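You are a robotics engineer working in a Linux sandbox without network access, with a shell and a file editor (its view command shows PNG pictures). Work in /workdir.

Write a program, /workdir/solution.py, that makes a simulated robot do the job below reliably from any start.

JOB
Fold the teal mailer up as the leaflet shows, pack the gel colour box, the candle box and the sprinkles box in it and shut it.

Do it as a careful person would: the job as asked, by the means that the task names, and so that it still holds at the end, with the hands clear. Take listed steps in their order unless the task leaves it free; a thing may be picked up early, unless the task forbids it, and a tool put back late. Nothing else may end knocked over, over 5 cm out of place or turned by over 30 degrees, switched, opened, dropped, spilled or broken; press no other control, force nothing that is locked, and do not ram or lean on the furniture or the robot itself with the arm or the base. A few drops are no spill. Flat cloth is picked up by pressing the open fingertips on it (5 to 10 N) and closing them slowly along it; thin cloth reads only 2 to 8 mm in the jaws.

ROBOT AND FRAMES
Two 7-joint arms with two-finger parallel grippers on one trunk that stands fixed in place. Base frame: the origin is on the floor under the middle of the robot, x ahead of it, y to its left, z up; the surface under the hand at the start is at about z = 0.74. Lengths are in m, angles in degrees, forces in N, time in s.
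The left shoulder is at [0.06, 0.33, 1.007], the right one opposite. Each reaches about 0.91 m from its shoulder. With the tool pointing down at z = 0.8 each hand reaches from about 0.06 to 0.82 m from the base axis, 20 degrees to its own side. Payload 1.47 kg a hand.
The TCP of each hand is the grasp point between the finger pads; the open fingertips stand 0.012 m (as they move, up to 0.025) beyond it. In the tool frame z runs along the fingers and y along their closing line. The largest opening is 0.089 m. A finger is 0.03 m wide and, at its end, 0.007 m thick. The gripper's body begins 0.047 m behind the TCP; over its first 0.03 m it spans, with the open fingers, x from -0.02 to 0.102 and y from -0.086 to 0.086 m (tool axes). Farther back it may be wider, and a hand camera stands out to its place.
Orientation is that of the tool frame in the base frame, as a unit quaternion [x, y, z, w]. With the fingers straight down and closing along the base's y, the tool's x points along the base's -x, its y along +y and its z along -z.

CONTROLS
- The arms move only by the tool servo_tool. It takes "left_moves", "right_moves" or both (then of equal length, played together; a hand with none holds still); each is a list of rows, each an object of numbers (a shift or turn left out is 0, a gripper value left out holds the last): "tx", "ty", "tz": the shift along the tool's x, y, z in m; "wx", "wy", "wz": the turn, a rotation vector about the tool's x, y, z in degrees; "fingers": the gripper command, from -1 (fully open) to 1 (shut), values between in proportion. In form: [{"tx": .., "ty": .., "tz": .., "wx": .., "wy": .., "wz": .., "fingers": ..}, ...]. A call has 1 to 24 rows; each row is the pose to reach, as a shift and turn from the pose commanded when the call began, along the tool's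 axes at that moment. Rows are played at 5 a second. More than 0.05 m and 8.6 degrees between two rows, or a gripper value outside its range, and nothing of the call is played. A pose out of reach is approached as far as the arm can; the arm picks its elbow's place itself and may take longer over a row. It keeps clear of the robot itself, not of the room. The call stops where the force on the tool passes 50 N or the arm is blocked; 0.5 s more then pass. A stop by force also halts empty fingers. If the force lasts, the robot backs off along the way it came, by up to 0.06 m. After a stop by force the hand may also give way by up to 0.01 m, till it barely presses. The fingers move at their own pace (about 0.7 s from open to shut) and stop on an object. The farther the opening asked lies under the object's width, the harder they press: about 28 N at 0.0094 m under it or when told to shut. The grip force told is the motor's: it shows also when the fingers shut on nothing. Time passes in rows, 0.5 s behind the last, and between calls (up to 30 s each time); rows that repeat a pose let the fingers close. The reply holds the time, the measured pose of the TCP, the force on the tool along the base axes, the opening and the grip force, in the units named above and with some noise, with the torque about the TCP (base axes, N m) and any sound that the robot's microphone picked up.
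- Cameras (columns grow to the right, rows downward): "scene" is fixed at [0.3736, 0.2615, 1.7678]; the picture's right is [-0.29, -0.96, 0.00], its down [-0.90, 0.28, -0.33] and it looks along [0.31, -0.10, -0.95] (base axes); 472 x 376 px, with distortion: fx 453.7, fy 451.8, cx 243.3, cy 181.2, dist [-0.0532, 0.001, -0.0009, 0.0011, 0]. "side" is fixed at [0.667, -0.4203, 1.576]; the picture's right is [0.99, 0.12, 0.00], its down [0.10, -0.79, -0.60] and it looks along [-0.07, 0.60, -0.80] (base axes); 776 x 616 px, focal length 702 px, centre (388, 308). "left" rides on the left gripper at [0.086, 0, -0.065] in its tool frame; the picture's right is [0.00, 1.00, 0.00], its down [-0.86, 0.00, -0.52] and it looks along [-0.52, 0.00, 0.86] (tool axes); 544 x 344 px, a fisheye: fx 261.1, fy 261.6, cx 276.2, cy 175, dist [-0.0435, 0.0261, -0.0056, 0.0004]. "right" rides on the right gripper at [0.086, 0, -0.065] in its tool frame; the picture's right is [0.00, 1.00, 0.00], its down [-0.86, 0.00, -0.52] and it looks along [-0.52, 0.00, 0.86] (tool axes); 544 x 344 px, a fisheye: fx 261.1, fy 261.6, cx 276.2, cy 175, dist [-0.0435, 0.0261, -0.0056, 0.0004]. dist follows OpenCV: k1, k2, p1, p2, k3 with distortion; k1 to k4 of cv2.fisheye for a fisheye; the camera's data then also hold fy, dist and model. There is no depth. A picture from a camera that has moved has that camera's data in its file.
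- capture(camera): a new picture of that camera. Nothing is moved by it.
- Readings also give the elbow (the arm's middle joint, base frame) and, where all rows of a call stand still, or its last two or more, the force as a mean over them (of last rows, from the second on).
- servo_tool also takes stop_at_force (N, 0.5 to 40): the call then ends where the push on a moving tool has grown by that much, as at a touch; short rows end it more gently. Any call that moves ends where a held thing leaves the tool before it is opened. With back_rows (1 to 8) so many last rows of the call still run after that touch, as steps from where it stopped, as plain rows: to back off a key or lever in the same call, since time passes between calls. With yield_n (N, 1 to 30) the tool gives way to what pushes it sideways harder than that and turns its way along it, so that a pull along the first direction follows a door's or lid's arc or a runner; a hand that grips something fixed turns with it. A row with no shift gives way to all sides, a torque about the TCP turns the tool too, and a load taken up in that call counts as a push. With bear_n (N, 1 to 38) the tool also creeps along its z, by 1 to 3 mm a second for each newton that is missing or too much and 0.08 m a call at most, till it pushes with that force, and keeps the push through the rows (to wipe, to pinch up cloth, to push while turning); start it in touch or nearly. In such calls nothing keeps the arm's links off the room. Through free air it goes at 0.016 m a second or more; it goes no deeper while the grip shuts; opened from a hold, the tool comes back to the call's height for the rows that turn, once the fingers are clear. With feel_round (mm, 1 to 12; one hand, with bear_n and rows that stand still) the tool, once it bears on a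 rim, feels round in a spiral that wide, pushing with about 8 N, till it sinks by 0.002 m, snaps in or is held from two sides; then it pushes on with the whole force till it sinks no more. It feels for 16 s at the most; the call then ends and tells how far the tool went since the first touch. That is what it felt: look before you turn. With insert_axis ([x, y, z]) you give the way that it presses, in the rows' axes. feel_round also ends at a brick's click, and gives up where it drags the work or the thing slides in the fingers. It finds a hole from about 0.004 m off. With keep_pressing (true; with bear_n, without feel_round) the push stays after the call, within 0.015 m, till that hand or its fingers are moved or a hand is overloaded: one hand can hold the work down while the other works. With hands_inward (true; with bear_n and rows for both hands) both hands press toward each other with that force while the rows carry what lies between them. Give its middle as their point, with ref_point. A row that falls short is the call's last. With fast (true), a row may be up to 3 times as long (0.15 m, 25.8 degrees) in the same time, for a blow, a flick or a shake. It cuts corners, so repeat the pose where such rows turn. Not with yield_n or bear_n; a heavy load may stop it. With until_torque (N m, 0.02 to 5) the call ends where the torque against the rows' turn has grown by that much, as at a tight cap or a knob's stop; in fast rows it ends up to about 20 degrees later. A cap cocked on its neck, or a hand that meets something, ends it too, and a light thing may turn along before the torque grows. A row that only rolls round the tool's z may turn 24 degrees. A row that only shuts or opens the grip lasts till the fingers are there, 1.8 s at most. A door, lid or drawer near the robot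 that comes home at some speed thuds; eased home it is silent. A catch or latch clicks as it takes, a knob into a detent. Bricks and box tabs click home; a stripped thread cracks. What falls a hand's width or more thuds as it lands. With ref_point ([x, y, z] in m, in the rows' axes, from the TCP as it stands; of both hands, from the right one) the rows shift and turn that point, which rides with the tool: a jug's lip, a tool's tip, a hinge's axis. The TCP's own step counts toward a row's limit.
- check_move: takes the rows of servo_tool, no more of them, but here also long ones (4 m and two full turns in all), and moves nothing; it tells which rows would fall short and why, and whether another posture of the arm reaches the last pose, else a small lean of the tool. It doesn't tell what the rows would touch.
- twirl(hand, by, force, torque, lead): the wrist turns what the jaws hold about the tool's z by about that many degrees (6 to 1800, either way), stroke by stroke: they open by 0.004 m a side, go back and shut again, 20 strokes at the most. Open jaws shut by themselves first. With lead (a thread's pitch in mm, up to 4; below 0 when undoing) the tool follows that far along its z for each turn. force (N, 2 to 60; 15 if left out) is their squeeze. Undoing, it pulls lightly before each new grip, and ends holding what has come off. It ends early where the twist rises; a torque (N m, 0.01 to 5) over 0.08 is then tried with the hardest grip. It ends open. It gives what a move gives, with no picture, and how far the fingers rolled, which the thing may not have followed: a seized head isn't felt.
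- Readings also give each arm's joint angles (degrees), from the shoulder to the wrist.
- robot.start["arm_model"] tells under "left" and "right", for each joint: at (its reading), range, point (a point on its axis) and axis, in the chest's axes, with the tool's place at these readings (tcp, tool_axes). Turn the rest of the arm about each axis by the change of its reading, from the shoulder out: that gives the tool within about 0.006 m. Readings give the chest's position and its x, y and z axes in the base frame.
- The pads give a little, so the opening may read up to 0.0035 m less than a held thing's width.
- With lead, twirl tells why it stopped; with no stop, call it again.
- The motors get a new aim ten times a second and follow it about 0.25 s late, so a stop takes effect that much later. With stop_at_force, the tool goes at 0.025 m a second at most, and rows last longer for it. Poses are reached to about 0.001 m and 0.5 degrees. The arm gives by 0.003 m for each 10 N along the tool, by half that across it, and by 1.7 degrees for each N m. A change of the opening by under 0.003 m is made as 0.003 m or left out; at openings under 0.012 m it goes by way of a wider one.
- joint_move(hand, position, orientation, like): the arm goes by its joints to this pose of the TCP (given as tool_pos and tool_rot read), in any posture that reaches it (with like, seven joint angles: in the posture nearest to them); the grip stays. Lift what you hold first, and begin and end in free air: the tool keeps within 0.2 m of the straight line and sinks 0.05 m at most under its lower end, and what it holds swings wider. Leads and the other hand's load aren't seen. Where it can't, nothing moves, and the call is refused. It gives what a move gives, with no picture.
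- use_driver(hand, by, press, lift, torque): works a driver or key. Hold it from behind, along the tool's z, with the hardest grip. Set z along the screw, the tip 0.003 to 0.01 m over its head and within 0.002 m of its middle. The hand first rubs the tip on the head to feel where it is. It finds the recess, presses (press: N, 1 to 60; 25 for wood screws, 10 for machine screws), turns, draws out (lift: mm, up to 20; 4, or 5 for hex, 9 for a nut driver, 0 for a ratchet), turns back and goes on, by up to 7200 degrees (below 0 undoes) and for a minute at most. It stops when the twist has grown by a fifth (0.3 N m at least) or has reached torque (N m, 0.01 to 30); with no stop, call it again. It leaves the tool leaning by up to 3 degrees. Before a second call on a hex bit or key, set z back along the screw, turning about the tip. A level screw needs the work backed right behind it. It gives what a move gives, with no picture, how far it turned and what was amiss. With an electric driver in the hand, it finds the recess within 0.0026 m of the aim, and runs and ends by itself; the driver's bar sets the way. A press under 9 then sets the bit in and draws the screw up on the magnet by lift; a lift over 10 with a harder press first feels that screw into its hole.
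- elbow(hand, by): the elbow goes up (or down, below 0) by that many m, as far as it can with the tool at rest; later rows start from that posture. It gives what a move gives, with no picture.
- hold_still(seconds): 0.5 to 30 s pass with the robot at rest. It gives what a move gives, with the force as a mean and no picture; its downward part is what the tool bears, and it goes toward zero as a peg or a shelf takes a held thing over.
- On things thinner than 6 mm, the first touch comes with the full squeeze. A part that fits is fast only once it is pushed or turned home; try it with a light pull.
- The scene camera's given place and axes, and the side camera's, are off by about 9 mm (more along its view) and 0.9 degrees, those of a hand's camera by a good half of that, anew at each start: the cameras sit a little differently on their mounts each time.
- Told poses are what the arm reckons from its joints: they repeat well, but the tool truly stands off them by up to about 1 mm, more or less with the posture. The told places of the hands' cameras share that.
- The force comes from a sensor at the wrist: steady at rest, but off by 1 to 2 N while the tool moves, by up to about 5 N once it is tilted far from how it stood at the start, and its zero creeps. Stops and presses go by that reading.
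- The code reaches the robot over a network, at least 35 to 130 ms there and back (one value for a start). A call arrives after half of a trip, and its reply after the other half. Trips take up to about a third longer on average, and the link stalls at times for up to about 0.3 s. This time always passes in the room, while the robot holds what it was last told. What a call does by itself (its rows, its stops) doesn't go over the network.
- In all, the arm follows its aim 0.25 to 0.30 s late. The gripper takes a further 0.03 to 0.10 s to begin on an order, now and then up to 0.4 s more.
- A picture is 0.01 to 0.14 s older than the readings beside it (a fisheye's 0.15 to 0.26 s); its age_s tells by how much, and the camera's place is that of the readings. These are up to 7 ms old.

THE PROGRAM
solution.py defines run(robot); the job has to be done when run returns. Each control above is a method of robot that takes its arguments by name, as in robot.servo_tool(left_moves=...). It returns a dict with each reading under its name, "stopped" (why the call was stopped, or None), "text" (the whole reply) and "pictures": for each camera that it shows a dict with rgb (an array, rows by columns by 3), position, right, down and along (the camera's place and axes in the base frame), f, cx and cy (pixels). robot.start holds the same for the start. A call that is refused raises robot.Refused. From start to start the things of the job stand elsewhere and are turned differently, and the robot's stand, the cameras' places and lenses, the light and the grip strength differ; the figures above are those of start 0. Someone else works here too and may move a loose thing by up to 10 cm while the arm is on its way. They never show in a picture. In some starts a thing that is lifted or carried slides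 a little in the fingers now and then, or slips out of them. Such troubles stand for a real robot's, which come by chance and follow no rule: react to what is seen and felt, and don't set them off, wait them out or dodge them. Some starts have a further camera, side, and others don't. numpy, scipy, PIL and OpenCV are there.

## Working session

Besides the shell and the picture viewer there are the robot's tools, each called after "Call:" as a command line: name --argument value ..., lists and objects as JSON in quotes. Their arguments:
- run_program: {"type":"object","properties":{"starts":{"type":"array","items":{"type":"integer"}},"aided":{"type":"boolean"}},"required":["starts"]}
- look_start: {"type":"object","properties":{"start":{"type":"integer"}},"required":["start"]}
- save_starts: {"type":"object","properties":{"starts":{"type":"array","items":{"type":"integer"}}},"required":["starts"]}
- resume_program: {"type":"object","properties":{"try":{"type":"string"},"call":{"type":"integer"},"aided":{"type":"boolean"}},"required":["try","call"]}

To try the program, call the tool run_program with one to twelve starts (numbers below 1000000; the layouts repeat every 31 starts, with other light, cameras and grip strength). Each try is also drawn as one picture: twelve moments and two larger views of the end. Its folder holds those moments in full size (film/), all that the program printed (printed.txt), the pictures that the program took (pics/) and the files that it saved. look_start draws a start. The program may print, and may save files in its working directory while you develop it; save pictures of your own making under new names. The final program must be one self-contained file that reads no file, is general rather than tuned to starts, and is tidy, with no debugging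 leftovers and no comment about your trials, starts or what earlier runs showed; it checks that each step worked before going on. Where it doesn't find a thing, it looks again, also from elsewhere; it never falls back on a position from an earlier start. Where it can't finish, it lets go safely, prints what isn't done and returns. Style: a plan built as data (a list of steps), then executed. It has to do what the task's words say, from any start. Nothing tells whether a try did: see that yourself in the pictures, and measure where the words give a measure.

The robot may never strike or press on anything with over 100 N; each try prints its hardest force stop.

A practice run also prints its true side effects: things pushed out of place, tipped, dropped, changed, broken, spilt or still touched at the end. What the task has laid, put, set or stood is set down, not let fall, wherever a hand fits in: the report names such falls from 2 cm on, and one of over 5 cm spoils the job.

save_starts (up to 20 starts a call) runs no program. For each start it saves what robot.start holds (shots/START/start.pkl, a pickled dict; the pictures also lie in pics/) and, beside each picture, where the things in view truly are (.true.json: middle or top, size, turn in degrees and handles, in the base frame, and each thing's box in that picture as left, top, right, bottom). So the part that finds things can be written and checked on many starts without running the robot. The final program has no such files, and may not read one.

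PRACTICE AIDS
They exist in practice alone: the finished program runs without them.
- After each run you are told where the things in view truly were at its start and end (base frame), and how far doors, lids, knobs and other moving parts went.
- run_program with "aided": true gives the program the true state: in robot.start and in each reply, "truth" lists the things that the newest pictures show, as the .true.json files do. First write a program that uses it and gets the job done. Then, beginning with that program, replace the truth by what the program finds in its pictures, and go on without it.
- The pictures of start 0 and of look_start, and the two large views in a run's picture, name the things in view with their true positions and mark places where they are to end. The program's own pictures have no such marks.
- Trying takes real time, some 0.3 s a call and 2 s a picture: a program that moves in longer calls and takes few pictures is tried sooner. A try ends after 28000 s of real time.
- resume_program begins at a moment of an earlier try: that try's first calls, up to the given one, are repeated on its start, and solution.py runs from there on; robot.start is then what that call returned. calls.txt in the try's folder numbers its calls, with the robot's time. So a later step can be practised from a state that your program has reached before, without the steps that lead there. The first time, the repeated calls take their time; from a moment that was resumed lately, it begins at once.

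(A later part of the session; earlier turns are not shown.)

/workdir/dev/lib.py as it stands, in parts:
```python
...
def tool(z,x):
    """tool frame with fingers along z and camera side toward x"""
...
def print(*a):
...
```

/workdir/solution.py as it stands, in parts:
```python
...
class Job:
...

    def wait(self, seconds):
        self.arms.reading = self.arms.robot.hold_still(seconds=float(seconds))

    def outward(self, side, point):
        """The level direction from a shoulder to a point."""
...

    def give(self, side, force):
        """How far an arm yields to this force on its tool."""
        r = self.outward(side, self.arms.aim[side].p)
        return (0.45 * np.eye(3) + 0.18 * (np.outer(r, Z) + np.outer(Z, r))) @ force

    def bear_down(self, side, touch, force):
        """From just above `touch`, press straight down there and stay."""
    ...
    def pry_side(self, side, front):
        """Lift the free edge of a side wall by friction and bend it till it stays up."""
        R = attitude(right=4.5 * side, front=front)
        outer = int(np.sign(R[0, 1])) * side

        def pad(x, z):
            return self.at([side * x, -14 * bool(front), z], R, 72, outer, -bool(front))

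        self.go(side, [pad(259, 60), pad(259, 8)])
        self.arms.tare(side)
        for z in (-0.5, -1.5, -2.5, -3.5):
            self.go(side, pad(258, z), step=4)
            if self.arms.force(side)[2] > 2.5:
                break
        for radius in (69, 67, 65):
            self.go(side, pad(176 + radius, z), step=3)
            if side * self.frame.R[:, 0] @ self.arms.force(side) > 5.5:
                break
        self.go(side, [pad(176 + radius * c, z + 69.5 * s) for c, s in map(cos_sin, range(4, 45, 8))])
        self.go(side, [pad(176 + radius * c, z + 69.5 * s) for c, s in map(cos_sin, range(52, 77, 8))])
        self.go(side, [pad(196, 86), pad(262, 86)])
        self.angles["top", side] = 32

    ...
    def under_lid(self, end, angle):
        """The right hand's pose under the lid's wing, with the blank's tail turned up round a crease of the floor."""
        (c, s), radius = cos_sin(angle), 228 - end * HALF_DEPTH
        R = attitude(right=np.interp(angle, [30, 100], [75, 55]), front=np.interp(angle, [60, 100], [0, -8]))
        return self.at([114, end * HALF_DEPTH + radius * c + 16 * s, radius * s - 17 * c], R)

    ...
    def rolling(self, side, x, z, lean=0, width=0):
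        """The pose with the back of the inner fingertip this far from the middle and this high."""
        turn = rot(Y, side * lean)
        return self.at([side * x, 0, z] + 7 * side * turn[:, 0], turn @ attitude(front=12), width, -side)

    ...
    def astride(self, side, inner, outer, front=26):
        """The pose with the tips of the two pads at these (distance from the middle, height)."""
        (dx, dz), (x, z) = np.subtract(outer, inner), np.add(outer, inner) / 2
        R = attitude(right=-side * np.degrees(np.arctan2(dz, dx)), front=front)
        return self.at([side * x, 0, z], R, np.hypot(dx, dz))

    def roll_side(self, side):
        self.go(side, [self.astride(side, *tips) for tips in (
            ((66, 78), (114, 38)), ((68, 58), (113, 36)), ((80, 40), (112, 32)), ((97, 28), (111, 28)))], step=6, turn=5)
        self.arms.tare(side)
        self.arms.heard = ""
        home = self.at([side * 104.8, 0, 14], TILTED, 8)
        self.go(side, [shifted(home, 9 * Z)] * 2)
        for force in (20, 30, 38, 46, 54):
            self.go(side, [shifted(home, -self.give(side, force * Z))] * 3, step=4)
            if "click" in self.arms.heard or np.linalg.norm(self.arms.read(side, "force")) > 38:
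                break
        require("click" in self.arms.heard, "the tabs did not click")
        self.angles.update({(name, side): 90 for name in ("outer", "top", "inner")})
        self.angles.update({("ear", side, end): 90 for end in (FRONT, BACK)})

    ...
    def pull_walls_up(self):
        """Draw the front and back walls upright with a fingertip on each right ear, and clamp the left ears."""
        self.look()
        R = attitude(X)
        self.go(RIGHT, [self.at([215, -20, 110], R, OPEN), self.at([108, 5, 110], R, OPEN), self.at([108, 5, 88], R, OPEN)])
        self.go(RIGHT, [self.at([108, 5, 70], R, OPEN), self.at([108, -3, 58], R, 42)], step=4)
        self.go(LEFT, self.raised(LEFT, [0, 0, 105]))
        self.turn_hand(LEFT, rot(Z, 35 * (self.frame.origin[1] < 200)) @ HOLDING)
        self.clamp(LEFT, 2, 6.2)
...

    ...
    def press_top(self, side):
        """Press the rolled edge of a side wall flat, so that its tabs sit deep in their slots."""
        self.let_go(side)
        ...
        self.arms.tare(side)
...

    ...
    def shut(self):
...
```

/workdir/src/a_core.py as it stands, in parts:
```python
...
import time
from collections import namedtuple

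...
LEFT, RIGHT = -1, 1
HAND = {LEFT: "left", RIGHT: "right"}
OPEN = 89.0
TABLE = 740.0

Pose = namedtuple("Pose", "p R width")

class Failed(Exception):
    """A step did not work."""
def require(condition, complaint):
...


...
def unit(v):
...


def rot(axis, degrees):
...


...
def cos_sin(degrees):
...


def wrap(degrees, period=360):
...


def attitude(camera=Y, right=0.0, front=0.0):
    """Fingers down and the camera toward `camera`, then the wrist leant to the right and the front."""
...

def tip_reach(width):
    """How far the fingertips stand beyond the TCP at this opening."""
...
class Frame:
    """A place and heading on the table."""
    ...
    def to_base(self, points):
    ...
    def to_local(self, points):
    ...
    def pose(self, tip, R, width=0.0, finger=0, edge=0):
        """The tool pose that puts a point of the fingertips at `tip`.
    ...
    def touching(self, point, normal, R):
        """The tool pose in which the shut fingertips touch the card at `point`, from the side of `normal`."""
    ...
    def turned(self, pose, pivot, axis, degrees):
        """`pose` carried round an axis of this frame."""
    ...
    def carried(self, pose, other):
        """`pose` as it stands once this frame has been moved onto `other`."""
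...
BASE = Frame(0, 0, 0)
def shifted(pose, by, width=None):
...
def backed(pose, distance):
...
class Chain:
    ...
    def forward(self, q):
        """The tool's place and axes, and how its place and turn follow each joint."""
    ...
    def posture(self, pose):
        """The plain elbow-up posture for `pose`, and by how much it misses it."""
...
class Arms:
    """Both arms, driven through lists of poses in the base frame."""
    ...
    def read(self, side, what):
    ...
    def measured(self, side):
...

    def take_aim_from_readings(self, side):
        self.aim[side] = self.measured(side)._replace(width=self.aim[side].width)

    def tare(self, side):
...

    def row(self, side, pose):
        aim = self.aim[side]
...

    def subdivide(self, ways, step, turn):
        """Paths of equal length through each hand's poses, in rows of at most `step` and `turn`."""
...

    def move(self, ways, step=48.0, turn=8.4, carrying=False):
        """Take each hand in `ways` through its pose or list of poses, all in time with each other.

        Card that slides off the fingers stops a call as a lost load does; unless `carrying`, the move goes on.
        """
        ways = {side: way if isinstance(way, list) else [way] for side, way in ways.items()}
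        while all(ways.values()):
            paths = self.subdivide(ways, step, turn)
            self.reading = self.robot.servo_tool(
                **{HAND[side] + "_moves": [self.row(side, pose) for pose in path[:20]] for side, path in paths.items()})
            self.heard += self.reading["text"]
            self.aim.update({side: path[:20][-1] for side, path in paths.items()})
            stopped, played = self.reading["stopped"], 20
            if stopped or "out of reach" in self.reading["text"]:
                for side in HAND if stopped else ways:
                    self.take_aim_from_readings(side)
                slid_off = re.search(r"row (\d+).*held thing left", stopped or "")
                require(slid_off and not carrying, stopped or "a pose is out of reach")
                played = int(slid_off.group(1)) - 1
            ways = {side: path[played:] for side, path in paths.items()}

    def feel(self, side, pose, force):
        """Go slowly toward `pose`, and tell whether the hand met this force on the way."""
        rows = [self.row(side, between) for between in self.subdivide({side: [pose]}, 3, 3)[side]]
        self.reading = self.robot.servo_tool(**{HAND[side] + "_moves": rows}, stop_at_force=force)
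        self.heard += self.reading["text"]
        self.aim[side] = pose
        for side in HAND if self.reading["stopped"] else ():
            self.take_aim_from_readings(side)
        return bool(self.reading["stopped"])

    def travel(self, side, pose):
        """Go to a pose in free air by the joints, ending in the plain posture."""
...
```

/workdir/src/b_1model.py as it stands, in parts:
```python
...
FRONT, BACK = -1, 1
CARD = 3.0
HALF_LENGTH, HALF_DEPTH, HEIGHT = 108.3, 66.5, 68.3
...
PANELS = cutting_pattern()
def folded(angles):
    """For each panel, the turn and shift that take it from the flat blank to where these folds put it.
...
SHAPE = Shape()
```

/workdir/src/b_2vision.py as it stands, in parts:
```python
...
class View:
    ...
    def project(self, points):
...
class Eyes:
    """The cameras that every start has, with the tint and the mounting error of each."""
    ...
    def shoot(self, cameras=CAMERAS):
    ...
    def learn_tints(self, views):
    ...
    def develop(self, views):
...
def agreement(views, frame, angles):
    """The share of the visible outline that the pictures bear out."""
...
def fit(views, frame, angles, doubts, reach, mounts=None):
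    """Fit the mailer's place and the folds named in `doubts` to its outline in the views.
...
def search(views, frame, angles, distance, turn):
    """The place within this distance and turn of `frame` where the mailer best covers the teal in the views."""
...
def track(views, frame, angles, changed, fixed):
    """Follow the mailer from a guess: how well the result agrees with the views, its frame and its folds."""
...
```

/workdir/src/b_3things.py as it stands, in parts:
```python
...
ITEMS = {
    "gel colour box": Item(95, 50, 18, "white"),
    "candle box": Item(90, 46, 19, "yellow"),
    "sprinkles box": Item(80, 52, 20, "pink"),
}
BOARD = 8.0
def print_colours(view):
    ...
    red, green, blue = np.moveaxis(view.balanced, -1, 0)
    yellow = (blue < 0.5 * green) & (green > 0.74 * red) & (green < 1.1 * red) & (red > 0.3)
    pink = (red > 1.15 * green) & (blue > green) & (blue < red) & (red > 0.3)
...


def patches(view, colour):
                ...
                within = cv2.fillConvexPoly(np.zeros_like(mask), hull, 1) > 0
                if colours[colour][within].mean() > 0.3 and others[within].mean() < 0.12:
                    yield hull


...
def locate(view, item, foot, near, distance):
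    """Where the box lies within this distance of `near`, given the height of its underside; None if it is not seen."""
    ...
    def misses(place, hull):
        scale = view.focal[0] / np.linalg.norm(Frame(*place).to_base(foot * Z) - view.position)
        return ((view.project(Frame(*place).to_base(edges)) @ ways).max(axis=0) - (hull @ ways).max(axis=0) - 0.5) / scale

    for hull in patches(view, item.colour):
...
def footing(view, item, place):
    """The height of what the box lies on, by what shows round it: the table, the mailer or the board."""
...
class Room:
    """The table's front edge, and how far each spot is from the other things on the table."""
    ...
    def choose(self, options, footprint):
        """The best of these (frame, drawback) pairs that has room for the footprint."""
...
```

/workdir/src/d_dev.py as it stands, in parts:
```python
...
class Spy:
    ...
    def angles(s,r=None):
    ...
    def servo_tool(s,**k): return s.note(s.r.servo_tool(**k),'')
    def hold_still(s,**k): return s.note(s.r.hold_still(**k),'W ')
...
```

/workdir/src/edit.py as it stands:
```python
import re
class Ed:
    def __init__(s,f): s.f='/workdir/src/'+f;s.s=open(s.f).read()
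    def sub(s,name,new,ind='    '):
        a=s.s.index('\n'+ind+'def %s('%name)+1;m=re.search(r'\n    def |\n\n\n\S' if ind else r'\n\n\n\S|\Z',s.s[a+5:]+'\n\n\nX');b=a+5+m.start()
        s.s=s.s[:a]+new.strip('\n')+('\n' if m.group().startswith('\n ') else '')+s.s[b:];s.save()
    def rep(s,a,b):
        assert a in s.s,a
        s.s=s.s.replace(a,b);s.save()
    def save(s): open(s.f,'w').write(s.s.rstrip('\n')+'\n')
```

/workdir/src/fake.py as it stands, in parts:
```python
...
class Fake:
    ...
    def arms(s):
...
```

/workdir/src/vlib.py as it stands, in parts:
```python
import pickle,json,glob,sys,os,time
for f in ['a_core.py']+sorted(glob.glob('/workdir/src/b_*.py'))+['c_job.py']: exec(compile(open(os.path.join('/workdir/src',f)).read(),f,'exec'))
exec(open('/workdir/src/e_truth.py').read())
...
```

View /workdir/v/a.png

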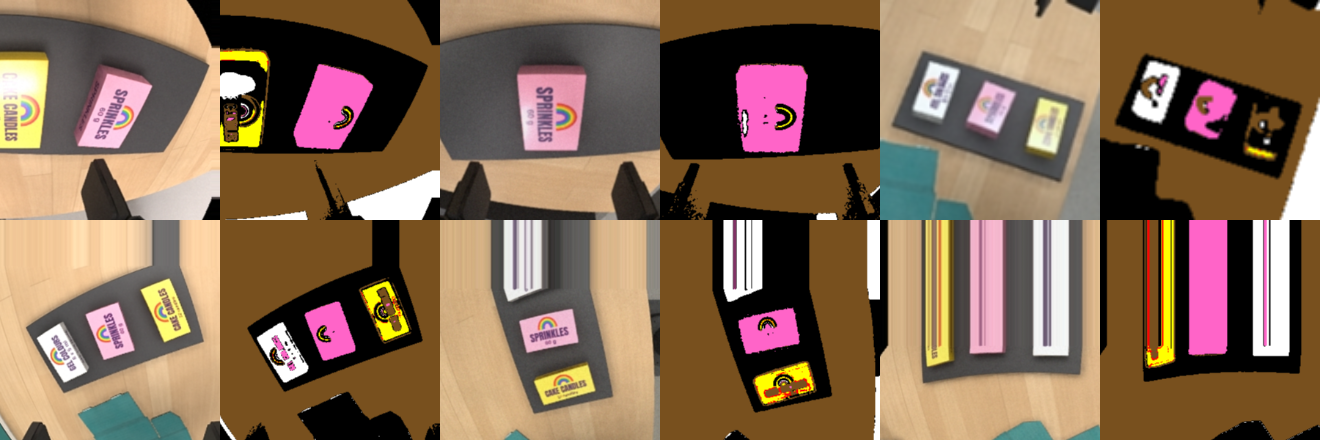

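```bash
cd /workdir/src; cp c_job.py /workdir/dev/c_job_truth.py; cat > /tmp/p.py <<'E'
from edit import Ed
e=Ed('b_3things.py')
e.rep("(blue < 0.5 * green) & (green > 0.74 * red) & (green < 1.1 * red) & (red > 0.3)","(blue < 0.68 * green) & (green - blue > 2.1 * (red - green)) & (green < 1.1 * red) & (red > 0.3)")
e.rep('''        return ((view.project(Frame(*place).to_base(edges)) @ ways).max(axis=0) - (hull @ ways).max(axis=0) - 0.5) / scale
''','''        gaps = (view.project(Frame(*place).to_base(edges)) @ ways).max(axis=0) - (hull @ ways).max(axis=0)
        return (gaps - np.clip(gaps.mean(), -1.5, 1.5)) / scale
''')
e.rep("colours[colour][within].mean() > 0.3 and others[within].mean() < 0.12","colours[colour][within].mean() > max(0.25, 3 * others[within].mean())")
e=Ed('a_core.py')
e.sub('move','''
    def move(self, ways, step=48.0, turn=8.4, carrying=False):
        """Take each hand in `ways` through its pose or list of poses, all in time with each other.

        A call also stops when card slides off the fingers, or when a jolt reaches the hand that holds
        still. Then both hands go on to where they were meant to be.
        """
        ways = {side: way if isinstance(way, list) else [way] for side, way in ways.items()}
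        harmless = [HAND[side] + " hand" for side in HAND if side not in ways] + ["held thing left"] * (not carrying)
        stops = 0
        while all(ways.values()):
            paths = self.subdivide(ways, step, turn)
            self.reading = self.robot.servo_tool(
                **{HAND[side] + "_moves": [self.row(side, pose) for pose in path[:20]] for side, path in paths.items()})
            self.heard += self.reading["text"]
            self.aim.update({side: path[:20][-1] for side, path in paths.items()})
            ways = {side: path[20:] for side, path in paths.items()}
            stopped = self.reading["stopped"]
            if stopped:
                row, stops = re.search(r"row (\\d+)", stopped), stops + 1
                ways = {side: paths[side][int(row[1]) - 1:] if row and side in paths else [self.aim[side]] for side in HAND}
                self.take_aim_from_readings(*HAND)
                require(row and stops < 4 and any(words in stopped for words in harmless), stopped)
            elif "out of reach" in self.reading["text"]:
                short = max(np.linalg.norm(self.aim[side].p - self.measured(side).p) for side in paths)
                self.take_aim_from_readings(*paths)
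                require(short < 8, "a pose is out of reach")
''')
e.sub('take_aim_from_readings','''
    def take_aim_from_readings(self, *sides):
        for side in sides:
            self.aim[side] = self.measured(side)._replace(width=self.aim[side].width)
''')
e.sub('feel','''
    def feel(self, side, pose, force):
        """Go slowly toward `pose`, and tell whether the hand met this force on the way."""
        rows = [self.row(side, between) for between in self.subdivide({side: [pose]}, 3, 3)[side]]
        self.reading = self.robot.servo_tool(**{HAND[side] + "_moves": rows}, stop_at_force=force)
        self.aim[side] = pose
        if self.reading["stopped"]:
            self.take_aim_from_readings(*HAND)
        return bool(self.reading["stopped"])
''')
e.sub('picture','''
    def wait(self, seconds):
        self.reading = self.robot.hold_still(seconds=float(seconds))
''')
e.rep('''    def row(self''','''    def give(self, side, force):
        """How far an arm yields to this force on its tool."""
        levers = self.chain[side].forward(self.read(side, "joint angles"))[2] / 1000
        return levers * JOINT_GIVE @ levers.T @ force + 0.12 * force

    def row(self''')
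e.rep("TABLE = 740.0\n","TABLE = 740.0\nJOINT_GIVE = np.array([0.3, 1.0, 1.5, 1.1, 0.5, 0.7, 0.0])  # mrad for each N m\n")
E
PYTHONPATH=. python3 /tmp/p.py
cat > b_4bench.py <<'E'


# ----------------------------------------------------------------------- handling the mailer

TILTED, HOLDING = attitude(front=26), attitude(-Y, front=8)

SURVEY = [  # where the two hands look from: x, y, height and the heading of the camera
    ((340, 330, 190, -150), (330, -90, 250, 170)),
    ((560, 360, 240, 25), (550, -40, 170, -20)),
    ((400, 420, 250, 120), (440, -110, 240, -100)),
]


def overhead(x, y, height, heading):
    return BASE.pose([x, y, height], attitude(rot(Z, heading) @ X), OPEN)


class Bench:
    """What is known of the mailer, and the moves that many steps share."""

    def __init__(self, robot):
        self.arms, self.eyes = Arms(robot), Eyes(robot)
        self.frame = self.room = self.holder = None
        self.angles, self.locked = {}, set()

    def angle(self, *fold):
        return self.angles.get(fold if len(fold) > 1 else fold[0], 0)

    def look(self, *changed):
        """Bring the mailer's place and folds up to date, and tell how far it has moved."""
        views, before = self.eyes.views(), self.frame
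        result = track(views, before, self.angles, changed, self.locked)
        if result[0] < 0.8:
            elsewhere = track(views, search(views, before, self.angles, 130, 42), self.angles, changed, self.locked)
            result = elsewhere if elsewhere[0] > result[0] + 0.1 else result
        require(result[0] > 0.5, "the mailer does not look as it should")
        _, self.frame, self.angles = result
        return np.linalg.norm(self.frame.origin - before.origin) + 2 * abs(wrap(self.frame.yaw - before.yaw))

    def confirm(self, fold, expected, least):
        """Check by sight that a fold has stayed."""
        self.angles[fold] = expected
        self.look(fold)
        require(self.angles[fold] >= least, f"the fold {fold} stands at only {self.angles[fold]:.0f} degrees")

    def at(self, *args):
        return self.frame.pose(*args)

    def go(self, side, way, **pace):
        self.arms.move({side: way}, **pace)

    def beside(self, pose, by):
        return shifted(pose, self.frame.R @ by)

    def raised(self, side, by, width=None):
        return shifted(self.arms.aim[side], self.frame.R @ by, width)

    def behind(self, panel, point, angles, R):
        """The pose that touches the outer face of `panel`, at this point of the flat blank, under these folds."""
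        turn, shift = folded({**self.angles, **angles})[panel]
        return self.frame.touching(turn @ [*point, CARD / 2] + shift, -turn[:, 2], R)

    def outward(self, side, point):
        """The level direction from a shoulder to a point."""
        return unit((point - self.arms.chain[side].points[0]) * [1, 1, 0])

    def approach(self, side, way):
        """Follow `way()` to just short of the mailer, and anew if the mailer then turns out to stand elsewhere."""
        for _ in range(3):
            self.go(side, way())
            self.arms.tare(side)
            if self.look() < 10:
                return
        raise Failed("the mailer does not stay in place")

    def press_harder(self, side, force):
        """Shift the aim of a hand that is in touch, so that it presses straight down with this force."""
        missing = force * Z - self.arms.force(side)
        self.go(side, [shifted(self.arms.aim[side], -self.arms.give(side, missing))] * 3, step=4)

    def bear_down(self, side, touch, force):
        """From just above `touch`, press straight down there and stay."""
        self.go(side, [touch] + [shifted(touch, -self.arms.give(side, force * Z) - Z)] * 3, step=7)
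        for _ in range(5):
            if abs(self.arms.force(side)[2] - force) < 0.2 * force:
                return
            self.press_harder(side, force)
        require(self.arms.force(side)[2] > 0.6 * force, "the hand did not come to bear on the mailer")

    def pin(self, side, spot, R, force, over=100):
        """Pin the card to the table at `spot`, coming over from where the hand is at this height."""
        def touch(height):
            return shifted(self.frame.touching(np.r_[spot, CARD / 2], Z, R), height * Z)

        self.approach(side, lambda: [self.raised(side, max(0, touch(over).p[2] - self.arms.aim[side].p[2]) * Z),
                                     touch(over), touch(22)])
        self.bear_down(side, touch(0), force)
        require(self.arms.measured(side).p[2] < touch(6).p[2], "the card does not lie on the table")
        self.holder = side

    def pinch(self, side, grip, thickness):
        self.go(side, [grip] * 3, step=20)
        require(abs(self.arms.width(side) - thickness) < 0.6 * thickness, "the fingers missed the card")

    def clamp(self, side, y, z, thickness, R=HOLDING):
        """Pinch what stands upright at this side of the floor, from above."""
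        self.approach(side, lambda: backed(self.at([side * 105, y, z], R, 50), 95 - z))
        self.go(side, [backed(self.at([side * 105, y, z], R, 40), depth) for depth in (80 - z, 0)], step=20)
        self.pinch(side, self.at([side * 105, y, z], R), thickness)
        self.holder = side

    def let_go(self, side):
        here = self.arms.measured(side)._replace(width=35)
        self.go(side, [here._replace(width=self.arms.aim[side].width), here, here, backed(here, 85)])
        if self.holder == side:
            self.holder = None

    def turn_hand(self, side, R):
        """Go up and aside into free air and take a new attitude there, in the arm's plain posture."""
        aim = self.arms.aim[side]
        aside = self.at([side * 290, -20, 200], attitude(aim.R[:, 0] @ self.frame.R * [1, 1, 0]), aim.width)
        self.go(side, [shifted(aim, max(0, aside.p[2] - aim.p[2]) * Z), aside])
        self.arms.travel(side, aside._replace(R=self.frame.R @ R))

    def footprint(self):
        """The low parts of the mailer, with room for a finger beside each side wall that is still to be raised."""
        points = SHAPE.place(BASE, self.angles)[0][::2] - BASE.origin
        fingers = [(side * 272, y, 0) for side in HAND for y in (-30, 0, 30) if ("outer", side) not in self.locked]
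        return np.array([*points[points[:, 2] < 40], *fingers])

    def room_near(self, x, y, yaw):
        return self.room.choose([(Frame(x + dx, y + dy, yaw), abs(dx) + dy / 2)
                                 for dx in range(-30, 31, 10) for dy in range(0, 151, 10)], self.footprint())

    def slide(self, side, goal):
        """Take the mailer, which this hand has hold of, over the table to `goal`."""
        path = self.room.path(self.frame, goal, self.footprint())
        self.go(side, [self.frame.carried(self.arms.aim[side], frame) for frame in path], step=20, turn=5)
        self.frame = goal

    def withdraw(self):
        """Let go of everything without dropping it, and take both hands up and aside."""
        self.holder = None
        self.angles.pop("tilt", None)
        for side in sorted(HAND, key=lambda side: np.linalg.norm(self.arms.read(side, "force"))):
            with suppress(Failed, self.arms.robot.Refused):
                self.arms.take_aim_from_readings(side) if False else None
                self.go(side, self.arms.measured(side)._replace(width=self.arms.aim[side].width))
                width = self.arms.width(side)
                for _ in range(3 * (width > max(40, self.arms.aim[side].width + 5))):
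                    if self.arms.feel(side, shifted(self.arms.aim[side], -65 * Z), 3):
                        break
                here = self.arms.aim[side]._replace(width=min(OPEN, width + 14) if width > 1.5 else 0)
                low = here.p[2] < TABLE + 190
                self.go(side, [here, here, backed(here, 90 * low)], step=20)
        for side, stand in zip(HAND, SURVEY[-1]):
            with suppress(Failed, self.arms.robot.Refused):
                if self.frame:
                    self.turn_hand(side, attitude())
                self.arms.travel(side, overhead(*stand))

    def take_stock(self):
        """See anew where the mailer is and how all its folds stand."""
        if self.frame:
            loose = [fold for fold in PANELS if fold != "floor" and fold not in self.locked]
            self.look(*loose)
E
sed -i '/if False else None/d' b_4bench.py
sed -i 's/^from collections import namedtuple/from collections import namedtuple\nfrom contextlib import suppress/' a_core.py
cat > c_job.py <<'E'


# ------------------------------------------------------------------------------------- steps

FRONT_WALL, BACK_WALL = ("wall", FRONT), ("wall", BACK)
LOOKOUTS = [(440, -140), (480, -300), (600, -150), (380, -40)]


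class Job(Bench):
    def survey(self):
        """Find the flat blank, and use it to learn how the cameras sit on their mounts."""
        stops = []
        for stands in SURVEY:
            for side, stand in zip(HAND, stands):
                self.arms.travel(side, overhead(*stand))
            stops.append(self.eyes.shoot())
        views = sum(stops, [])
        self.eyes.learn_tints(views)
        self.eyes.develop(views)
        rough = search(views, search(stops[-1], Frame(520, 170, -90), {}, 240, 180), {}, 30, 12)
        frame, _ = fit(views, rough, {}, {"x": 20, "y": 20, "yaw": 8}, 30, self.eyes.mounts)
        require(all(agreement(stop, frame, {}) > 0.85 for stop in stops), "the flat mailer was not found")
        self.frame, self.room = frame, Room(views, frame)

    # The front and back walls

    def pry_side(self, side, front):
        """Lift the free edge of a side wall by friction and bend it till it stays up."""
        R = attitude(right=6.5 * side, front=front)
        outer = int(np.sign(R[0, 1])) * side

        def pad(x, z):
            return self.at([side * x, -14 * bool(front), z], R, 72, outer, -bool(front))

        if self.angle("inner", side) > 18:
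            return
        self.approach(side, lambda: pad(259, 60))
        self.go(side, pad(259, 8))
        self.arms.tare(side)
        for z in (-0.5, -1.5, -2.5):
            self.go(side, pad(258, z), step=4)
            if self.arms.force(side)[2] > 2.5:
                break
        for radius in np.arange(69, 62, -1.5):
            self.go(side, pad(176 + radius, z), step=3)
            if side * self.frame.R[:, 0] @ self.arms.force(side) > 6.5:
                break
        self.go(side, [pad(176 + radius * c, z + 69.5 * s) for c, s in map(cos_sin, range(4, 77, 8))])
        self.go(side, [pad(196, 86), pad(262, 86)])
        self.angles["top", side] = 4
        self.confirm(("inner", side), 29, 18)

    def take_handle(self):
        """Bend up the left inner wall, sweep it upright with one pad and pinch it."""
        if self.angle(BACK_WALL) > 25:
            return
        away = self.outward(RIGHT, self.frame.to_base([70, 0, 0]))
        aside = np.interp(self.frame.yaw, [-20, 20], [0, 1])
        R = rot(X, 34 * aside) @ rot(np.cross(away, Z), 20 * (1 - aside)) @ attitude(away)
        self.arms.travel(LEFT, self.at([-215, 0, 110], attitude(), OPEN))
        self.pin(RIGHT, [70, 0], self.frame.R.T @ R, 24)
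        self.pry_side(LEFT, 0)
        R = attitude()
        sweep = [(260, 86), (260, 7), (246, 7), (240, 20), (231, 30), (215, 38), (195, 40)]
        self.go(LEFT, [self.at([-x, 0, z], R, 80 if x > 220 else 60, -1) for x, z in sweep]
                + [self.at([-178, 0, 40], R, 30)], step=30)
        self.pinch(LEFT, self.at([-178, 0, 40], R), CARD)
        self.angles.update({("outer", LEFT): 7, ("top", LEFT): 18, ("inner", LEFT): 65})
        self.go(RIGHT, [self.raised(RIGHT, 100 * Z), BASE.pose([520, -130, 150], attitude(X))])
        self.holder = LEFT

    def drag(self):
        """Bring the blank, by its handle, to where both hands can work on it."""
        if self.angle(BACK_WALL) > 25:
            return
        self.look()
        options = [(Frame(x, y, -90 - max(0, x + 0.28 * y - 530) / 6),
                    abs(x - 485) + abs(y - 165) / 2 + 5 * max(0, self.room.edge + 135 - x))
                   for x in range(445, 526, 10) for y in range(125, 336, 10)]
        self.slide(LEFT, self.room.choose(options, self.footprint()))
        require(self.look() < 30, "the mailer did not follow the hand")

    def under_lid(self, end, angle):
        """The right hand's pose under the lid's wing, with the blank's tail turned up round a crease of the floor."""
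        (c, s), radius = cos_sin(angle), 228 - end * HALF_DEPTH
        R = attitude(right=np.interp(angle, [30, 100], [75, 55]), front=np.interp(angle, [60, 100], [0, -8]))
        return self.at([114, end * HALF_DEPTH + radius * c + 16 * s, radius * s - 17 * c], R)

    def lift_tail(self):
        """Tip the blank up by its handle, and slip the right fingers under the lid."""
        if self.angle(BACK_WALL) > 25:
            return
        kinked = self.angle(FRONT_WALL) > 18
        pivot, tip = ([0, -HALF_DEPTH, 0], 22) if kinked else ([0, -134, 0], 18)
        grip, rest = self.arms.aim[LEFT], self.under_lid(FRONT, 13)
        self.arms.move({LEFT: [grip, self.frame.turned(grip, pivot, X, tip)],
                        RIGHT: [self.beside(rest, [65, 0, 70]), self.beside(rest, [65, 0, 0])]}, step=30)
        self.go(RIGHT, rest, step=15)
        self.go(LEFT, self.frame.turned(grip, pivot, X, tip / 2), step=15)
        self.go(LEFT, [self.raised(LEFT, [0, 0, 0], 30)] + [self.raised(LEFT, [-15, 0, 0], OPEN)] * 2
                + [self.raised(LEFT, [-20, 0, 70], OPEN)])
        self.angles.update({"tilt": tip / 2, ("outer", LEFT): 0, ("top", LEFT): 6, ("inner", LEFT): 37})

    def kink_front(self):
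        """Pin the front wall and lift the rest, so that the wall's edge is left standing off the table."""
        if self.angle(FRONT_WALL) > 18 or self.angle(BACK_WALL) > 25:
            return
        self.pin(LEFT, [35, -100], attitude(X), 22)
        self.go(RIGHT, [self.under_lid(FRONT, a) for a in (25, 35, 45, 55, 65, 74)], step=30)
        self.go(RIGHT, [self.under_lid(FRONT, a) for a in (62, 50, 40, 31)], step=30)
        self.go(LEFT, self.raised(LEFT, 65 * Z), step=20)
        self.go(RIGHT, [self.under_lid(FRONT, a) for a in (20, 13)], step=20)
        self.angles["tilt"] = 11
        self.confirm(FRONT_WALL, 30, 18)

    def raise_back(self):
        """Push the back wall well past upright and keep it there, as the card springs back."""
        R = attitude(right=42, front=-8)

        def push(angle):
            return self.behind(BACK_WALL, [80, 122], {BACK_WALL: angle}, R)

        if self.angle(BACK_WALL) > 25:
            start = self.under_lid(BACK, 22)
            self.go(RIGHT, [self.beside(start, [120, 0, 100]), self.beside(start, [70, 0, 0]), start])
        self.pin(LEFT, [50, -35], attitude(X, right=-5, front=6), 27, over=60)
        self.angles.pop("tilt", None)
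        self.go(RIGHT, [self.under_lid(BACK, a) for a in range(30, 101, 10)])
        self.angles["lid"] = 7
        self.confirm(BACK_WALL, 95, 75)
        self.go(RIGHT, self.behind("lid", [100, 220], {BACK_WALL: 108, "lid": 3}, R), step=20)
        self.go(RIGHT, push(106), step=15)
        self.go(RIGHT, [push(a) for a in (114, 122, 129, 135, 141)])
        self.arms.wait(30)
        self.go(RIGHT, [push(a) for a in (125, 110, 95)])
        self.go(RIGHT, [self.raised(RIGHT, [10, 50, 0]), self.raised(RIGHT, [140, 50, 30]),
                        self.at([215, 20, 60], attitude(right=42))], step=30)
        self.angles["lid"] = -10
        self.confirm(BACK_WALL, 82, 68)

    def pin_floor(self, side):
        """Let this hand take over holding the floor down."""
        if self.holder == side:
            return
        if self.holder:
            self.go(-side, [self.raised(-side, 30 * Z), self.at([-side * 200, -10, 100], attitude(right=35))]
                    if side == LEFT else [self.raised(LEFT, [0, -10, 70]), self.at([-35, -152, 80], attitude(X))])
        if side == LEFT:
            self.pin(LEFT, [-60, 0], attitude(-X, right=-5), 25)
        else:
            self.go(RIGHT, self.at([215, 10, 70], attitude(right=42)))
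            self.pin(RIGHT, [82, 20], attitude(right=42), 30, over=25)

    def raise_front(self):
        R = attitude(X)

        def push(angle):
            return self.behind(FRONT_WALL, [-35, -122], {FRONT_WALL: angle}, R)

        self.approach(LEFT, lambda: self.at([-35, -152, 80], R))
        self.go(LEFT, self.at([-35, -152, 6], R))
        sweep = [(143, 6), (140, 11), (133, 23), (125, 33), (115, 42), (99, 51), (81, 55)]
        self.go(LEFT, [self.at([-35, -y, z], R) for y, z in sweep], step=12)
        self.go(LEFT, [push(a) for a in (100, 110, 120, 130, 138)])
        self.arms.wait(30)
        self.go(LEFT, [push(a) for a in (125, 110, 95)] + [self.at([-35, -100, z], R) for z in (60, 100)])
        self.confirm(FRONT_WALL, 82, 68)

    # The ears

    def lay_handle_back(self):
        R = attitude(-X, right=-8)
        self.turn_hand(LEFT, R)
        way = [(165, 110), (165, 52), (195, 48), (212, 34), (222, 18), (226, 8)]
        self.go(LEFT, [self.at([-x, -10, z], R) for x, z in way], step=20)
        self.go(LEFT, [self.at([-215, -10, z], R) for z in (40, 100)], step=20)
        self.angles.update({("top", LEFT): 3, ("inner", LEFT): 18})
        self.look()

    def fold_ear(self, side, end):
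        ear = "ear", side, end
        R = attitude(side * X, right=side * (24 if end == BACK else 12), front=24 if end == BACK else 0)

        def push(angle):
            radius = np.interp(angle, [0, 70, 140], [56, 44, 40])
            return self.behind(ear, [side * (105 + radius), end * np.interp(angle, [70, 130], [107, 88])], {ear: angle}, R)

        if self.angle(ear) > 72:
            return
        start = self.beside(push(0), [0, end * 14, 0])
        if end == BACK:
            self.go(side, [self.at([side * 215, 0, 100], R), self.beside(start, [side * 45, 0, 45]), start])
        else:
            self.go(side, [self.beside(start, [0, 0, 60]), start])
        self.go(side, [push(a) for a in range(0, 161, 16)])
        self.arms.wait(3)
        self.go(side, [push(135), push(115), self.beside(push(100), [side * 25, -22 * (end == BACK), 60])], step=20)
        self.confirm(ear, 88, 72)

    # The side walls

    def pry_right(self):
        self.go(RIGHT, self.at([215, -60, 120], attitude(X + Y, front=15), OPEN))
        self.pry_side(RIGHT, 26)

    def pull_walls_up(self):
        """Draw the front and back walls upright with a fingertip on each right ear, and clamp the left ears."""
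        R = attitude(X)
        self.go(RIGHT, [self.at(tip, R, OPEN) for tip in ([215, -20, 110], [108, 5, 110], [108, 5, 88])])
        self.go(RIGHT, [self.at([108, 5, 70], R, OPEN), self.at([108, -3, 58], R, 42)], step=4)
        self.angles.update({FRONT_WALL: 87, BACK_WALL: 87})
        self.go(LEFT, self.raised(LEFT, 105 * Z))
        self.turn_hand(LEFT, rot(Z, 35 * (self.frame.origin[1] < 200)) @ HOLDING)
        self.clamp(LEFT, 2, 6.2, CARD)
        self.go(RIGHT, self.raised(RIGHT, 50 * Z, OPEN))
        self.turn_hand(RIGHT, attitude(front=12))
        self.slide(LEFT, self.room_near(535, self.frame.origin[1], -103))
        self.bear_down(LEFT, self.arms.aim[LEFT], 18)

    def hold_right_wall(self):
        self.turn_hand(RIGHT, HOLDING)
        self.clamp(RIGHT, 2, 30, WALL)
        self.let_go(LEFT)
        self.turn_hand(LEFT, attitude(front=12))
        self.slide(RIGHT, self.room_near(540, max(120, self.frame.origin[1] - 120), -90))
        self.bear_down(RIGHT, self.arms.aim[RIGHT], 18)

    def rolling(self, side, x, z, lean=0, width=0):
        """The pose with the back of the inner fingertip this far from the middle and this high."""
        turn = rot(Y, side * lean)
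        return self.at([side * x, 0, z] + 7 * side * turn[:, 0], turn @ attitude(front=12), width, -side)

    def astride(self, side, inner, outer, front=26):
        """The pose with the tips of the two pads at these (distance from the middle, height)."""
        (dx, dz), (x, z) = np.subtract(outer, inner), np.add(outer, inner) / 2
        R = attitude(right=-side * np.degrees(np.arctan2(dz, dx)), front=front)
        return self.at([side * x, 0, z], R, np.hypot(dx, dz))

    def raise_side(self, side):
        """Lift the side wall over the ears, and end with a finger on either side of it."""
        self.look()
        for step, way in ((48, [(262, 100), (262, 10)]),
                          (15, [(247, 10), (240, 20, 5), (231, 30, 15), (215, 32, 30), (198, 28, 42), (184, 26, 45)]),
                          (15, [(174, 44, 38), (161, 62, 25)]),
                          (15, [(146, 77, 15), (122, 89, 8)]),
                          (8, [(106, 93, 0, 30), (96, 95, 0, 74), (90, 96, 25, 74), (80, 98, 47, 74)])):
            self.go(side, [self.rolling(side, *point) for point in way], step=step)
        self.go(side, [self.astride(side, (67, 93), (118, 40), 19), self.astride(side, (65, 87), (116, 39))], step=8)
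        self.angles.update({("top", side): 14, ("inner", side): 70})
        self.confirm(("outer", side), 90, 70)

    def roll_side(self, side):
        """Close the inner wall down over the ears and press till its tabs click into the floor."""
        self.go(side, [self.astride(side, *tips) for tips in (
            ((66, 78), (114, 38)), ((68, 58), (113, 36)), ((80, 40), (112, 32)), ((97, 28), (111, 28)))], step=6, turn=5)
        self.arms.heard, self.arms.zero[side] = "", np.zeros(3)
        self.go(side, [self.at([side * 104.8, 0, 23], TILTED, 8)] * 2)
        self.go(side, [self.at([side * 104.8, 0, 12], TILTED, 8)] * 2, step=4)
        for force in (24, 30, 35, 39, 42, 42, 43):
            if "click" not in self.arms.heard:
                self.press_harder(side, force)
        require("click" in self.arms.heard, "the tabs did not click")
        self.locked |= {(name, side) for name in ("outer", "top", "inner")} | {("ear", side, FRONT), ("ear", side, BACK)}
        self.angles.update(dict.fromkeys(self.locked, 90))

    def press_top(self, side):
        """Press the rolled edge of a side wall flat, so that its tabs sit deep in their slots."""
        self.let_go(side)
        touch = self.frame.touching([side * 102, 0, HEIGHT + 1], Z, self.frame.R.T @ self.arms.aim[side].R)
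        self.go(side, [shifted(touch, 12 * Z)] * 2)
        self.arms.tare(side)
        self.bear_down(side, touch, 14)
        self.go(side, shifted(touch, 20 * Z))

    def set_tray(self):
        """Bring the tray near for packing and shutting, unless it stands there."""
        self.turn_hand(LEFT, attitude(-X, right=-55))
        goal = self.room_near(480, 130, -90)
        if self.holder != RIGHT:
            self.look()
            if np.linalg.norm(goal.origin - self.frame.origin) < 30 and abs(wrap(goal.yaw - self.frame.yaw)) < 8:
                return
            self.turn_hand(RIGHT, HOLDING)
            self.clamp(RIGHT, 2, 30, WALL)
        self.go(RIGHT, self.arms.measured(RIGHT)._replace(width=0))
        self.slide(RIGHT, goal)
        self.let_go(RIGHT)

    # Packing

    def find(self, name):
        """Where a small box lies, and on what; the hand looks from one place after another."""
        item = ITEMS[name]
        for x, y in LOOKOUTS + [self.frame.to_base([0, -40, 0])[:2]]:
            self.go(RIGHT, overhead(x, y, 190, 150))
            for view in self.eyes.views(("right", "scene")):
                place = locate(view, item, BOARD, [540, -70], 420)
                if place:
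                    return place, footing(view, item, place)
        raise Failed(f"the {name} was not found")

    def grip_on(self, item, place, foot):
        R = attitude(X, right=8)
        if place.R[:, 0] @ rot(Z, 75) @ self.outward(RIGHT, place.origin) < 0:
            R = rot(Z, 180) @ R
        return place.pose([0, 0, foot + GRIP_HEIGHT], R, item.width)

    def in_tray(self, place):
        return np.all(np.abs(self.frame.to_local(place.origin)[:2]) < [80, 40])

    def pick(self, name):
        item = ITEMS[name]
        place, foot = self.find(name)
        if self.in_tray(place):
            return
        for height in (70, 35):
            self.go(RIGHT, shifted(self.grip_on(item, place, foot), height * Z, 80))
            view, = self.eyes.views(["right"])
            place = locate(view, item, foot, place.origin, 150)
            require(place, f"the {name} is no longer where it was seen")
            foot = footing(view, item, place)
        grip = self.grip_on(item, place, foot)._replace(width=item.width + 20)
        self.go(RIGHT, [shifted(grip, 35 * Z), shifted(grip, 24 * Z)])
        require(not self.arms.feel(RIGHT, grip, 7), f"the fingers met something beside the {name}")
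        self.go(RIGHT, [grip._replace(width=item.width - 12)] * 3)
        require(abs(self.arms.width(RIGHT) - item.width) < 4, f"the fingers missed the {name}")

    def put_in(self, name, side):
        """Set the box down in the tray, as far toward this side as the hand fits."""
        item, opening = ITEMS[name], self.arms.aim[RIGHT].width

        def over(x, y, z):
            return self.at([x, y, z], HOLDING, item.width)._replace(width=opening)

        if opening > item.width:
            return
        self.go(RIGHT, [self.raised(RIGHT, 40 * Z), over(230, -15, 92), over(side * 24, 0, 92)], step=30, carrying=True)
        self.look()
        tip = self.arms.aim[RIGHT].p + tip_reach(item.width) * self.arms.aim[RIGHT].R[:, 2]
        held = locate(*self.eyes.views(["right"]), item, 92 - GRIP_HEIGHT, tip, 60)
        y = 4 - ((held.origin - tip) @ self.frame.R[:, 1] if held else 0)
        require(self.arms.width(RIGHT) > item.width - 5, f"the {name} slipped out")
        self.go(RIGHT, [over(side * 24, y, 92), over(side * 24, y, 40)], step=30, carrying=True)
        require(self.arms.feel(RIGHT, over(side * 24, y, CARD), 3), "the floor of the mailer was not felt")
        self.go(RIGHT, [self.raised(RIGHT, z * Z, item.width + 6) for z in (0, 0, 30)], step=15)
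        self.go(RIGHT, self.at([0, -5, 90], HOLDING, 70))

    def seen_in_tray(self, name):
        """Where the box lies in the tray, in the mailer's frame."""
        for x in (0, -40, 40):
            self.go(RIGHT, self.at([x, -10, 130], HOLDING, OPEN))
            place = locate(*self.eyes.views(["right"]), ITEMS[name], CARD, self.frame.origin, 120)
            if place and self.in_tray(place):
                return self.frame.to_local(place.origin)
        raise Failed(f"the {name} is not in the mailer")

    def push_aside(self, name, side):
        """Push the box on toward a side wall, leaving a gap there for the lid's wing."""
        x, y, _ = self.seen_in_tray(name)
        start, end = (side * (middle - ITEMS[name].width / 2 - 7) for middle in (side * x - 8, 61))
        if -30 < side * x < 55:
            self.go(RIGHT, [self.at([start, y, z], HOLDING) for z in (90, 30)])
            if not self.arms.feel(RIGHT, self.at([start, y, 11], HOLDING), 5):
                self.go(RIGHT, [self.at([x, y, 11], HOLDING) for x in (end, end, end - side * 9)], step=8)
            self.go(RIGHT, self.raised(RIGHT, 100 * Z))

    # The lid

    def pinch_lid(self):
        def grip(width=0):
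            turn, shift = folded(self.angles)["lid"]
            return self.at(turn @ [-78, 222, CARD / 2] + shift, attitude(-X, right=-55), width)

        self.go(RIGHT, self.at([150, -40, 170], HOLDING))
        self.approach(LEFT, lambda: backed(grip(50), 90))
        self.go(LEFT, [backed(grip(50), 80), grip(40)], step=20)
        self.pinch(LEFT, grip(), CARD)
        self.go(LEFT, self.at([-78, HALF_DEPTH, 157], attitude(-X, right=-55)), step=5)
        self.angles["lid"] = 90 - self.angle(BACK_WALL)
        self.holder = LEFT

    def fold_flap(self):
        def push(angle):
            R = attitude(X, right=30, front=np.interp(angle, [0, 90, 165], [-3, 10, 30]))
            return self.behind("flap", [20, 264.5 + 50], {"flap": angle}, R)

        self.turn_hand(RIGHT, attitude(X, right=30))
        self.look()
        start = self.beside(push(0), 14 * Y)
        self.go(RIGHT, [self.beside(start, [200, 10, 20]), start])
        self.go(RIGHT, [push(a) for a in range(0, 145, 12)])
        self.arms.wait(15)
        self.go(RIGHT, [push(a) for a in (125, 105, 80)] + [self.beside(push(80), [120, -20, 40])])
        self.confirm("flap", 85, 68)

    def fold_wing(self, side):
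        wing = "wing", side

        def push(angle):
            R = attitude(side * X, right=side * 60, front=np.interp(angle, [0, 90, 160], [-5, 5, 25]))
            return self.behind(wing, [side * (96.3 + 47), 202], {wing: angle}, R)

        start = self.beside(push(0), 14 * Y)
        self.go(side, [self.beside(start, [side * 90, -40, 40]), self.beside(start, [side * 60, 0, 20]), start])
        self.go(side, [push(a) for a in range(0, 161, 16)])
        self.arms.wait(8)
        self.go(side, [push(a) for a in (135, 115, 95)] + [self.beside(push(95), [side * 70, 0, 20])])
        self.confirm(wing, 90, 76)

    def hold_beside_wing(self):
        R = attitude(-Y, front=20)
        self.turn_hand(RIGHT, R)
        self.go(RIGHT, self.at([150, -60, 110], R, 50))
        self.clamp(RIGHT, -22, 30, WALL, R)
        self.let_go(LEFT)
        self.look("lid")

    def lower_lid(self):
        """Ride the crease between lid and flap down, till the wings have entered the tray."""
        def on_crease(angle, press):
            turn, shift = folded({**self.angles, "lid": angle})["lid"]
            return self.at(turn @ [-30, 264.5, CARD / 2] + shift + (CARD / 2 - press) * Z, PRESSING)

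        self.turn_hand(LEFT, PRESSING)
        self.approach(LEFT, lambda: [self.beside(on_crease(0, 0), [-150, 0, 40]), on_crease(self.angle("lid"), -30)])
        start = self.angle("lid")
        self.go(LEFT, on_crease(start, -8))
        self.go(LEFT, [on_crease(a, 2) for a in np.linspace(start, max(start, 5), 4)], step=4)
        if self.holder == RIGHT:
            self.let_go(RIGHT)
            self.go(RIGHT, self.at([190, -80, 130], attitude(-Y, front=20)))
        self.turn_hand(RIGHT, TUCKING)
        self.go(LEFT, [on_crease(a, 2) for a in np.linspace(max(start, 5), 54, 11)])
        self.confirm("lid", 53, 42)

    def on_lid(self, angle, radius=70):
        return shifted(self.behind("lid", [-15, 134.8 + radius], {"lid": angle}, PRESSING), -2 * Z)

    def tuck(self):
        """Keep the flap bent in with the right hand while the left brings its edge down behind the front wall."""
        def on_flap(lid, flap, radius):
            return self.behind("flap", [20, 264.5 + radius], {"lid": lid, "flap": flap}, TUCKING)

        self.go(LEFT, [self.on_lid(54, 125), self.on_lid(54)], step=10)
        self.look("flap")
        lid, flap = self.angle("lid"), self.angle("flap")
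        start = on_flap(lid, flap - 22, 38)
        self.go(RIGHT, [self.beside(start, [180, -20, 10]), self.beside(start, [0, -20, 10]), start])
        self.go(RIGHT, [on_flap(lid, a, 38) for a in np.linspace(flap - 10, 118, 6)])
        course = [(58, 118, 38), (62, 118, 37), (66, 117, 33), (70, 114, 28), (74, 110, 24)]
        self.arms.move({LEFT: [self.on_lid(stage[0]) for stage in course],
                        RIGHT: [on_flap(*stage) for stage in course]}, step=4)
        self.go(RIGHT, [self.raised(RIGHT, [0, -40, 5]), self.raised(RIGHT, [170, -40, 60])], step=20)

    def press_home(self):
        self.go(LEFT, self.on_lid(82), step=4)
        self.bear_down(LEFT, self.on_lid(89), 15)
        self.go(LEFT, self.raised(LEFT, 100 * Z), step=15)
        self.angles.update({"lid": 90, "flap": 89})

    def inspect(self):
        self.withdraw()
        self.confirm("lid", 90, 85)


PRESSING, TUCKING = attitude(right=-12), attitude(right=60, front=25)
WALL, GRIP_HEIGHT = 9.5, 5.5

PLAN = [
    ("find the mailer", [(Job.survey,)]),
    ("raise the back wall", [(Job.take_handle,), (Job.drag,), (Job.lift_tail,), (Job.kink_front,), (Job.raise_back,)]),
    ("raise the front wall", [(Job.pin_floor, RIGHT), (Job.raise_front,)]),
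    ("fold the left ears in", [(Job.pin_floor, RIGHT), (Job.lay_handle_back,),
                               (Job.fold_ear, LEFT, BACK), (Job.fold_ear, LEFT, FRONT)]),
    ("fold the right ears in", [(Job.pin_floor, LEFT), (Job.fold_ear, RIGHT, BACK), (Job.fold_ear, RIGHT, FRONT)]),
    ("lock the right side wall", [(Job.pin_floor, LEFT), (Job.pry_right,), (Job.pull_walls_up,),
                                  (Job.raise_side, RIGHT), (Job.roll_side, RIGHT), (Job.press_top, RIGHT)]),
    ("lock the left side wall", [(Job.hold_right_wall,), (Job.raise_side, LEFT), (Job.roll_side, LEFT),
                                 (Job.press_top, LEFT)]),
    ("set the tray in place", [(Job.set_tray,)]),
    ("pack the gel colour box", [(Job.pick, "gel colour box"), (Job.put_in, "gel colour box", LEFT),
                                 (Job.push_aside, "gel colour box", LEFT)]),
    ("pack the candle box", [(Job.pick, "candle box"), (Job.put_in, "candle box", RIGHT),
                             (Job.push_aside, "candle box", RIGHT)]),
    ("pack the sprinkles box", [(Job.pick, "sprinkles box"), (Job.put_in, "sprinkles box", 0),
                                (Job.seen_in_tray, "sprinkles box")]),
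    ("fold the flap and the right wing", [(Job.set_tray,), (Job.pinch_lid,), (Job.fold_flap,), (Job.fold_wing, RIGHT)]),
    ("fold the left wing", [(Job.hold_beside_wing,), (Job.fold_wing, LEFT)]),
    ("shut the lid", [(Job.lower_lid,), (Job.tuck,), (Job.press_home,), (Job.inspect,)]),
]


def carry_out(job, name, steps):
    """Do one part of the plan; after a mishap let go, look again and begin that part anew."""
    for attempt in range(3):
        try:
            if attempt:
                job.take_stock()
            for action, *arguments in steps:
                action(job, *arguments)
            return True
        except (Failed, job.arms.robot.Refused) as trouble:
            print(f"Could not {name}: {trouble}")
            job.withdraw()
    return False


def run(robot):
    job = Job(robot)
    for number, (name, steps) in enumerate(PLAN):
        if not carry_out(job, name, steps):
            print("Not done: " + "; ".join(name for name, _ in PLAN[number:]))
            return
    print("The mailer is folded, packed and shut.")
E
python3 /tmp/v4.py | cut -c1-200 | head -24
```

```text
0 354.0 [495. 305. 740.] -98 0 0 0.3s
     2 sg 2,-2,-3 e0.7 f8 | sc 1,-0,-1 e0.4 f8 | ss 1,-1,-1 e0.7 f8 | rg 2,-1,-2 e0.4 f8 | rc 1,0,0 e0.5 f8 | rs 1,-1,0 e0.3 f8 0.0s
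     25 sg 2,-2,-3 e0.7 f8 | rg 2,3,-3 e1.7 f8 0.1s
     26 sg none | rg 0,-0,-0 e0.2 f8 0.1s
     29 sc -1,-1,-1 e0.6 f8 | rc 0,2,0 e0.4 f8 0.0s
     30 sc none | rc 0,0,-0 e0.2 f8 0.0s
     33 ss 1,-2,-1 e0.8 f8 | rs 2,1,-1 e0.3 f8 0.0s
     34 ss none | rs 0,-0,-0 e0.2 f8 0.0s
7 254.0 [445. 225. 740.] -90 9.425 9.425 0.4s
     2 sg 1,-3,0 e1.0 f8 | sc -2,-2,1 e1.1 f8 | ss 0,-2,-1 e1.1 f8 | rg -0,1,-0 e0.5 f8 | rc -2,1,-1 e0.4 f8 | rs -1,1,-0 e0.5 f8 0.1s
9 354.0 [495. 275. 740.] -97 0 0 0.2s
     2 sg 2,-4,-0 e1.2 f8 | sc 0,-3,1 e1.0 f8 | ss 1,-1,-0 e1.4 f8 | rg 3,1,-0 e0.5 f8 | rc -0,-0,0 e0.6 f8 | rs 1,0,0 e0.4 f8 0.0s
1 358.0 [495. 265. 740.] -97 0 0 0.2s
     2 sg -1,-4,0 e1.4 f8 | sc 1,-1,-2 e1.0 f8 | ss 0,-1,-3 e1.2 f8 | rg -1,-1,-1 e0.6 f8 | rc 3,1,-1 e0.5 f8 | rs -0,-0,-1 e0.3 f8 0.0s
19 306.0 [485. 165. 740.] -90 0 0 0.4s
     2 sg none | sc none | ss none | rg none | rc none | rs none 0.0s
3 254.0 [485. 165. 740.] -90 0 0 0.3s
     2 sg none | sc none | ss none | rg none | rc -0,-2,-0 e0.5 f8 | rs none 0.0s
     25 sg none | rg none 0.1s
     26 sg none | rg -1,-1,-0 e0.4 f8 0.1s
     29 sc none | rc -0,-1,-1 e0.5 f8 0.0s
     30 sc none | rc -1,-1,0 e0.4 f8 0.0s
     33 ss none | rs 1,-4,-0 e0.6 f8 0.0s
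     34 ss none | rs -1,-1,0 e0.3 f8 0.0s
```

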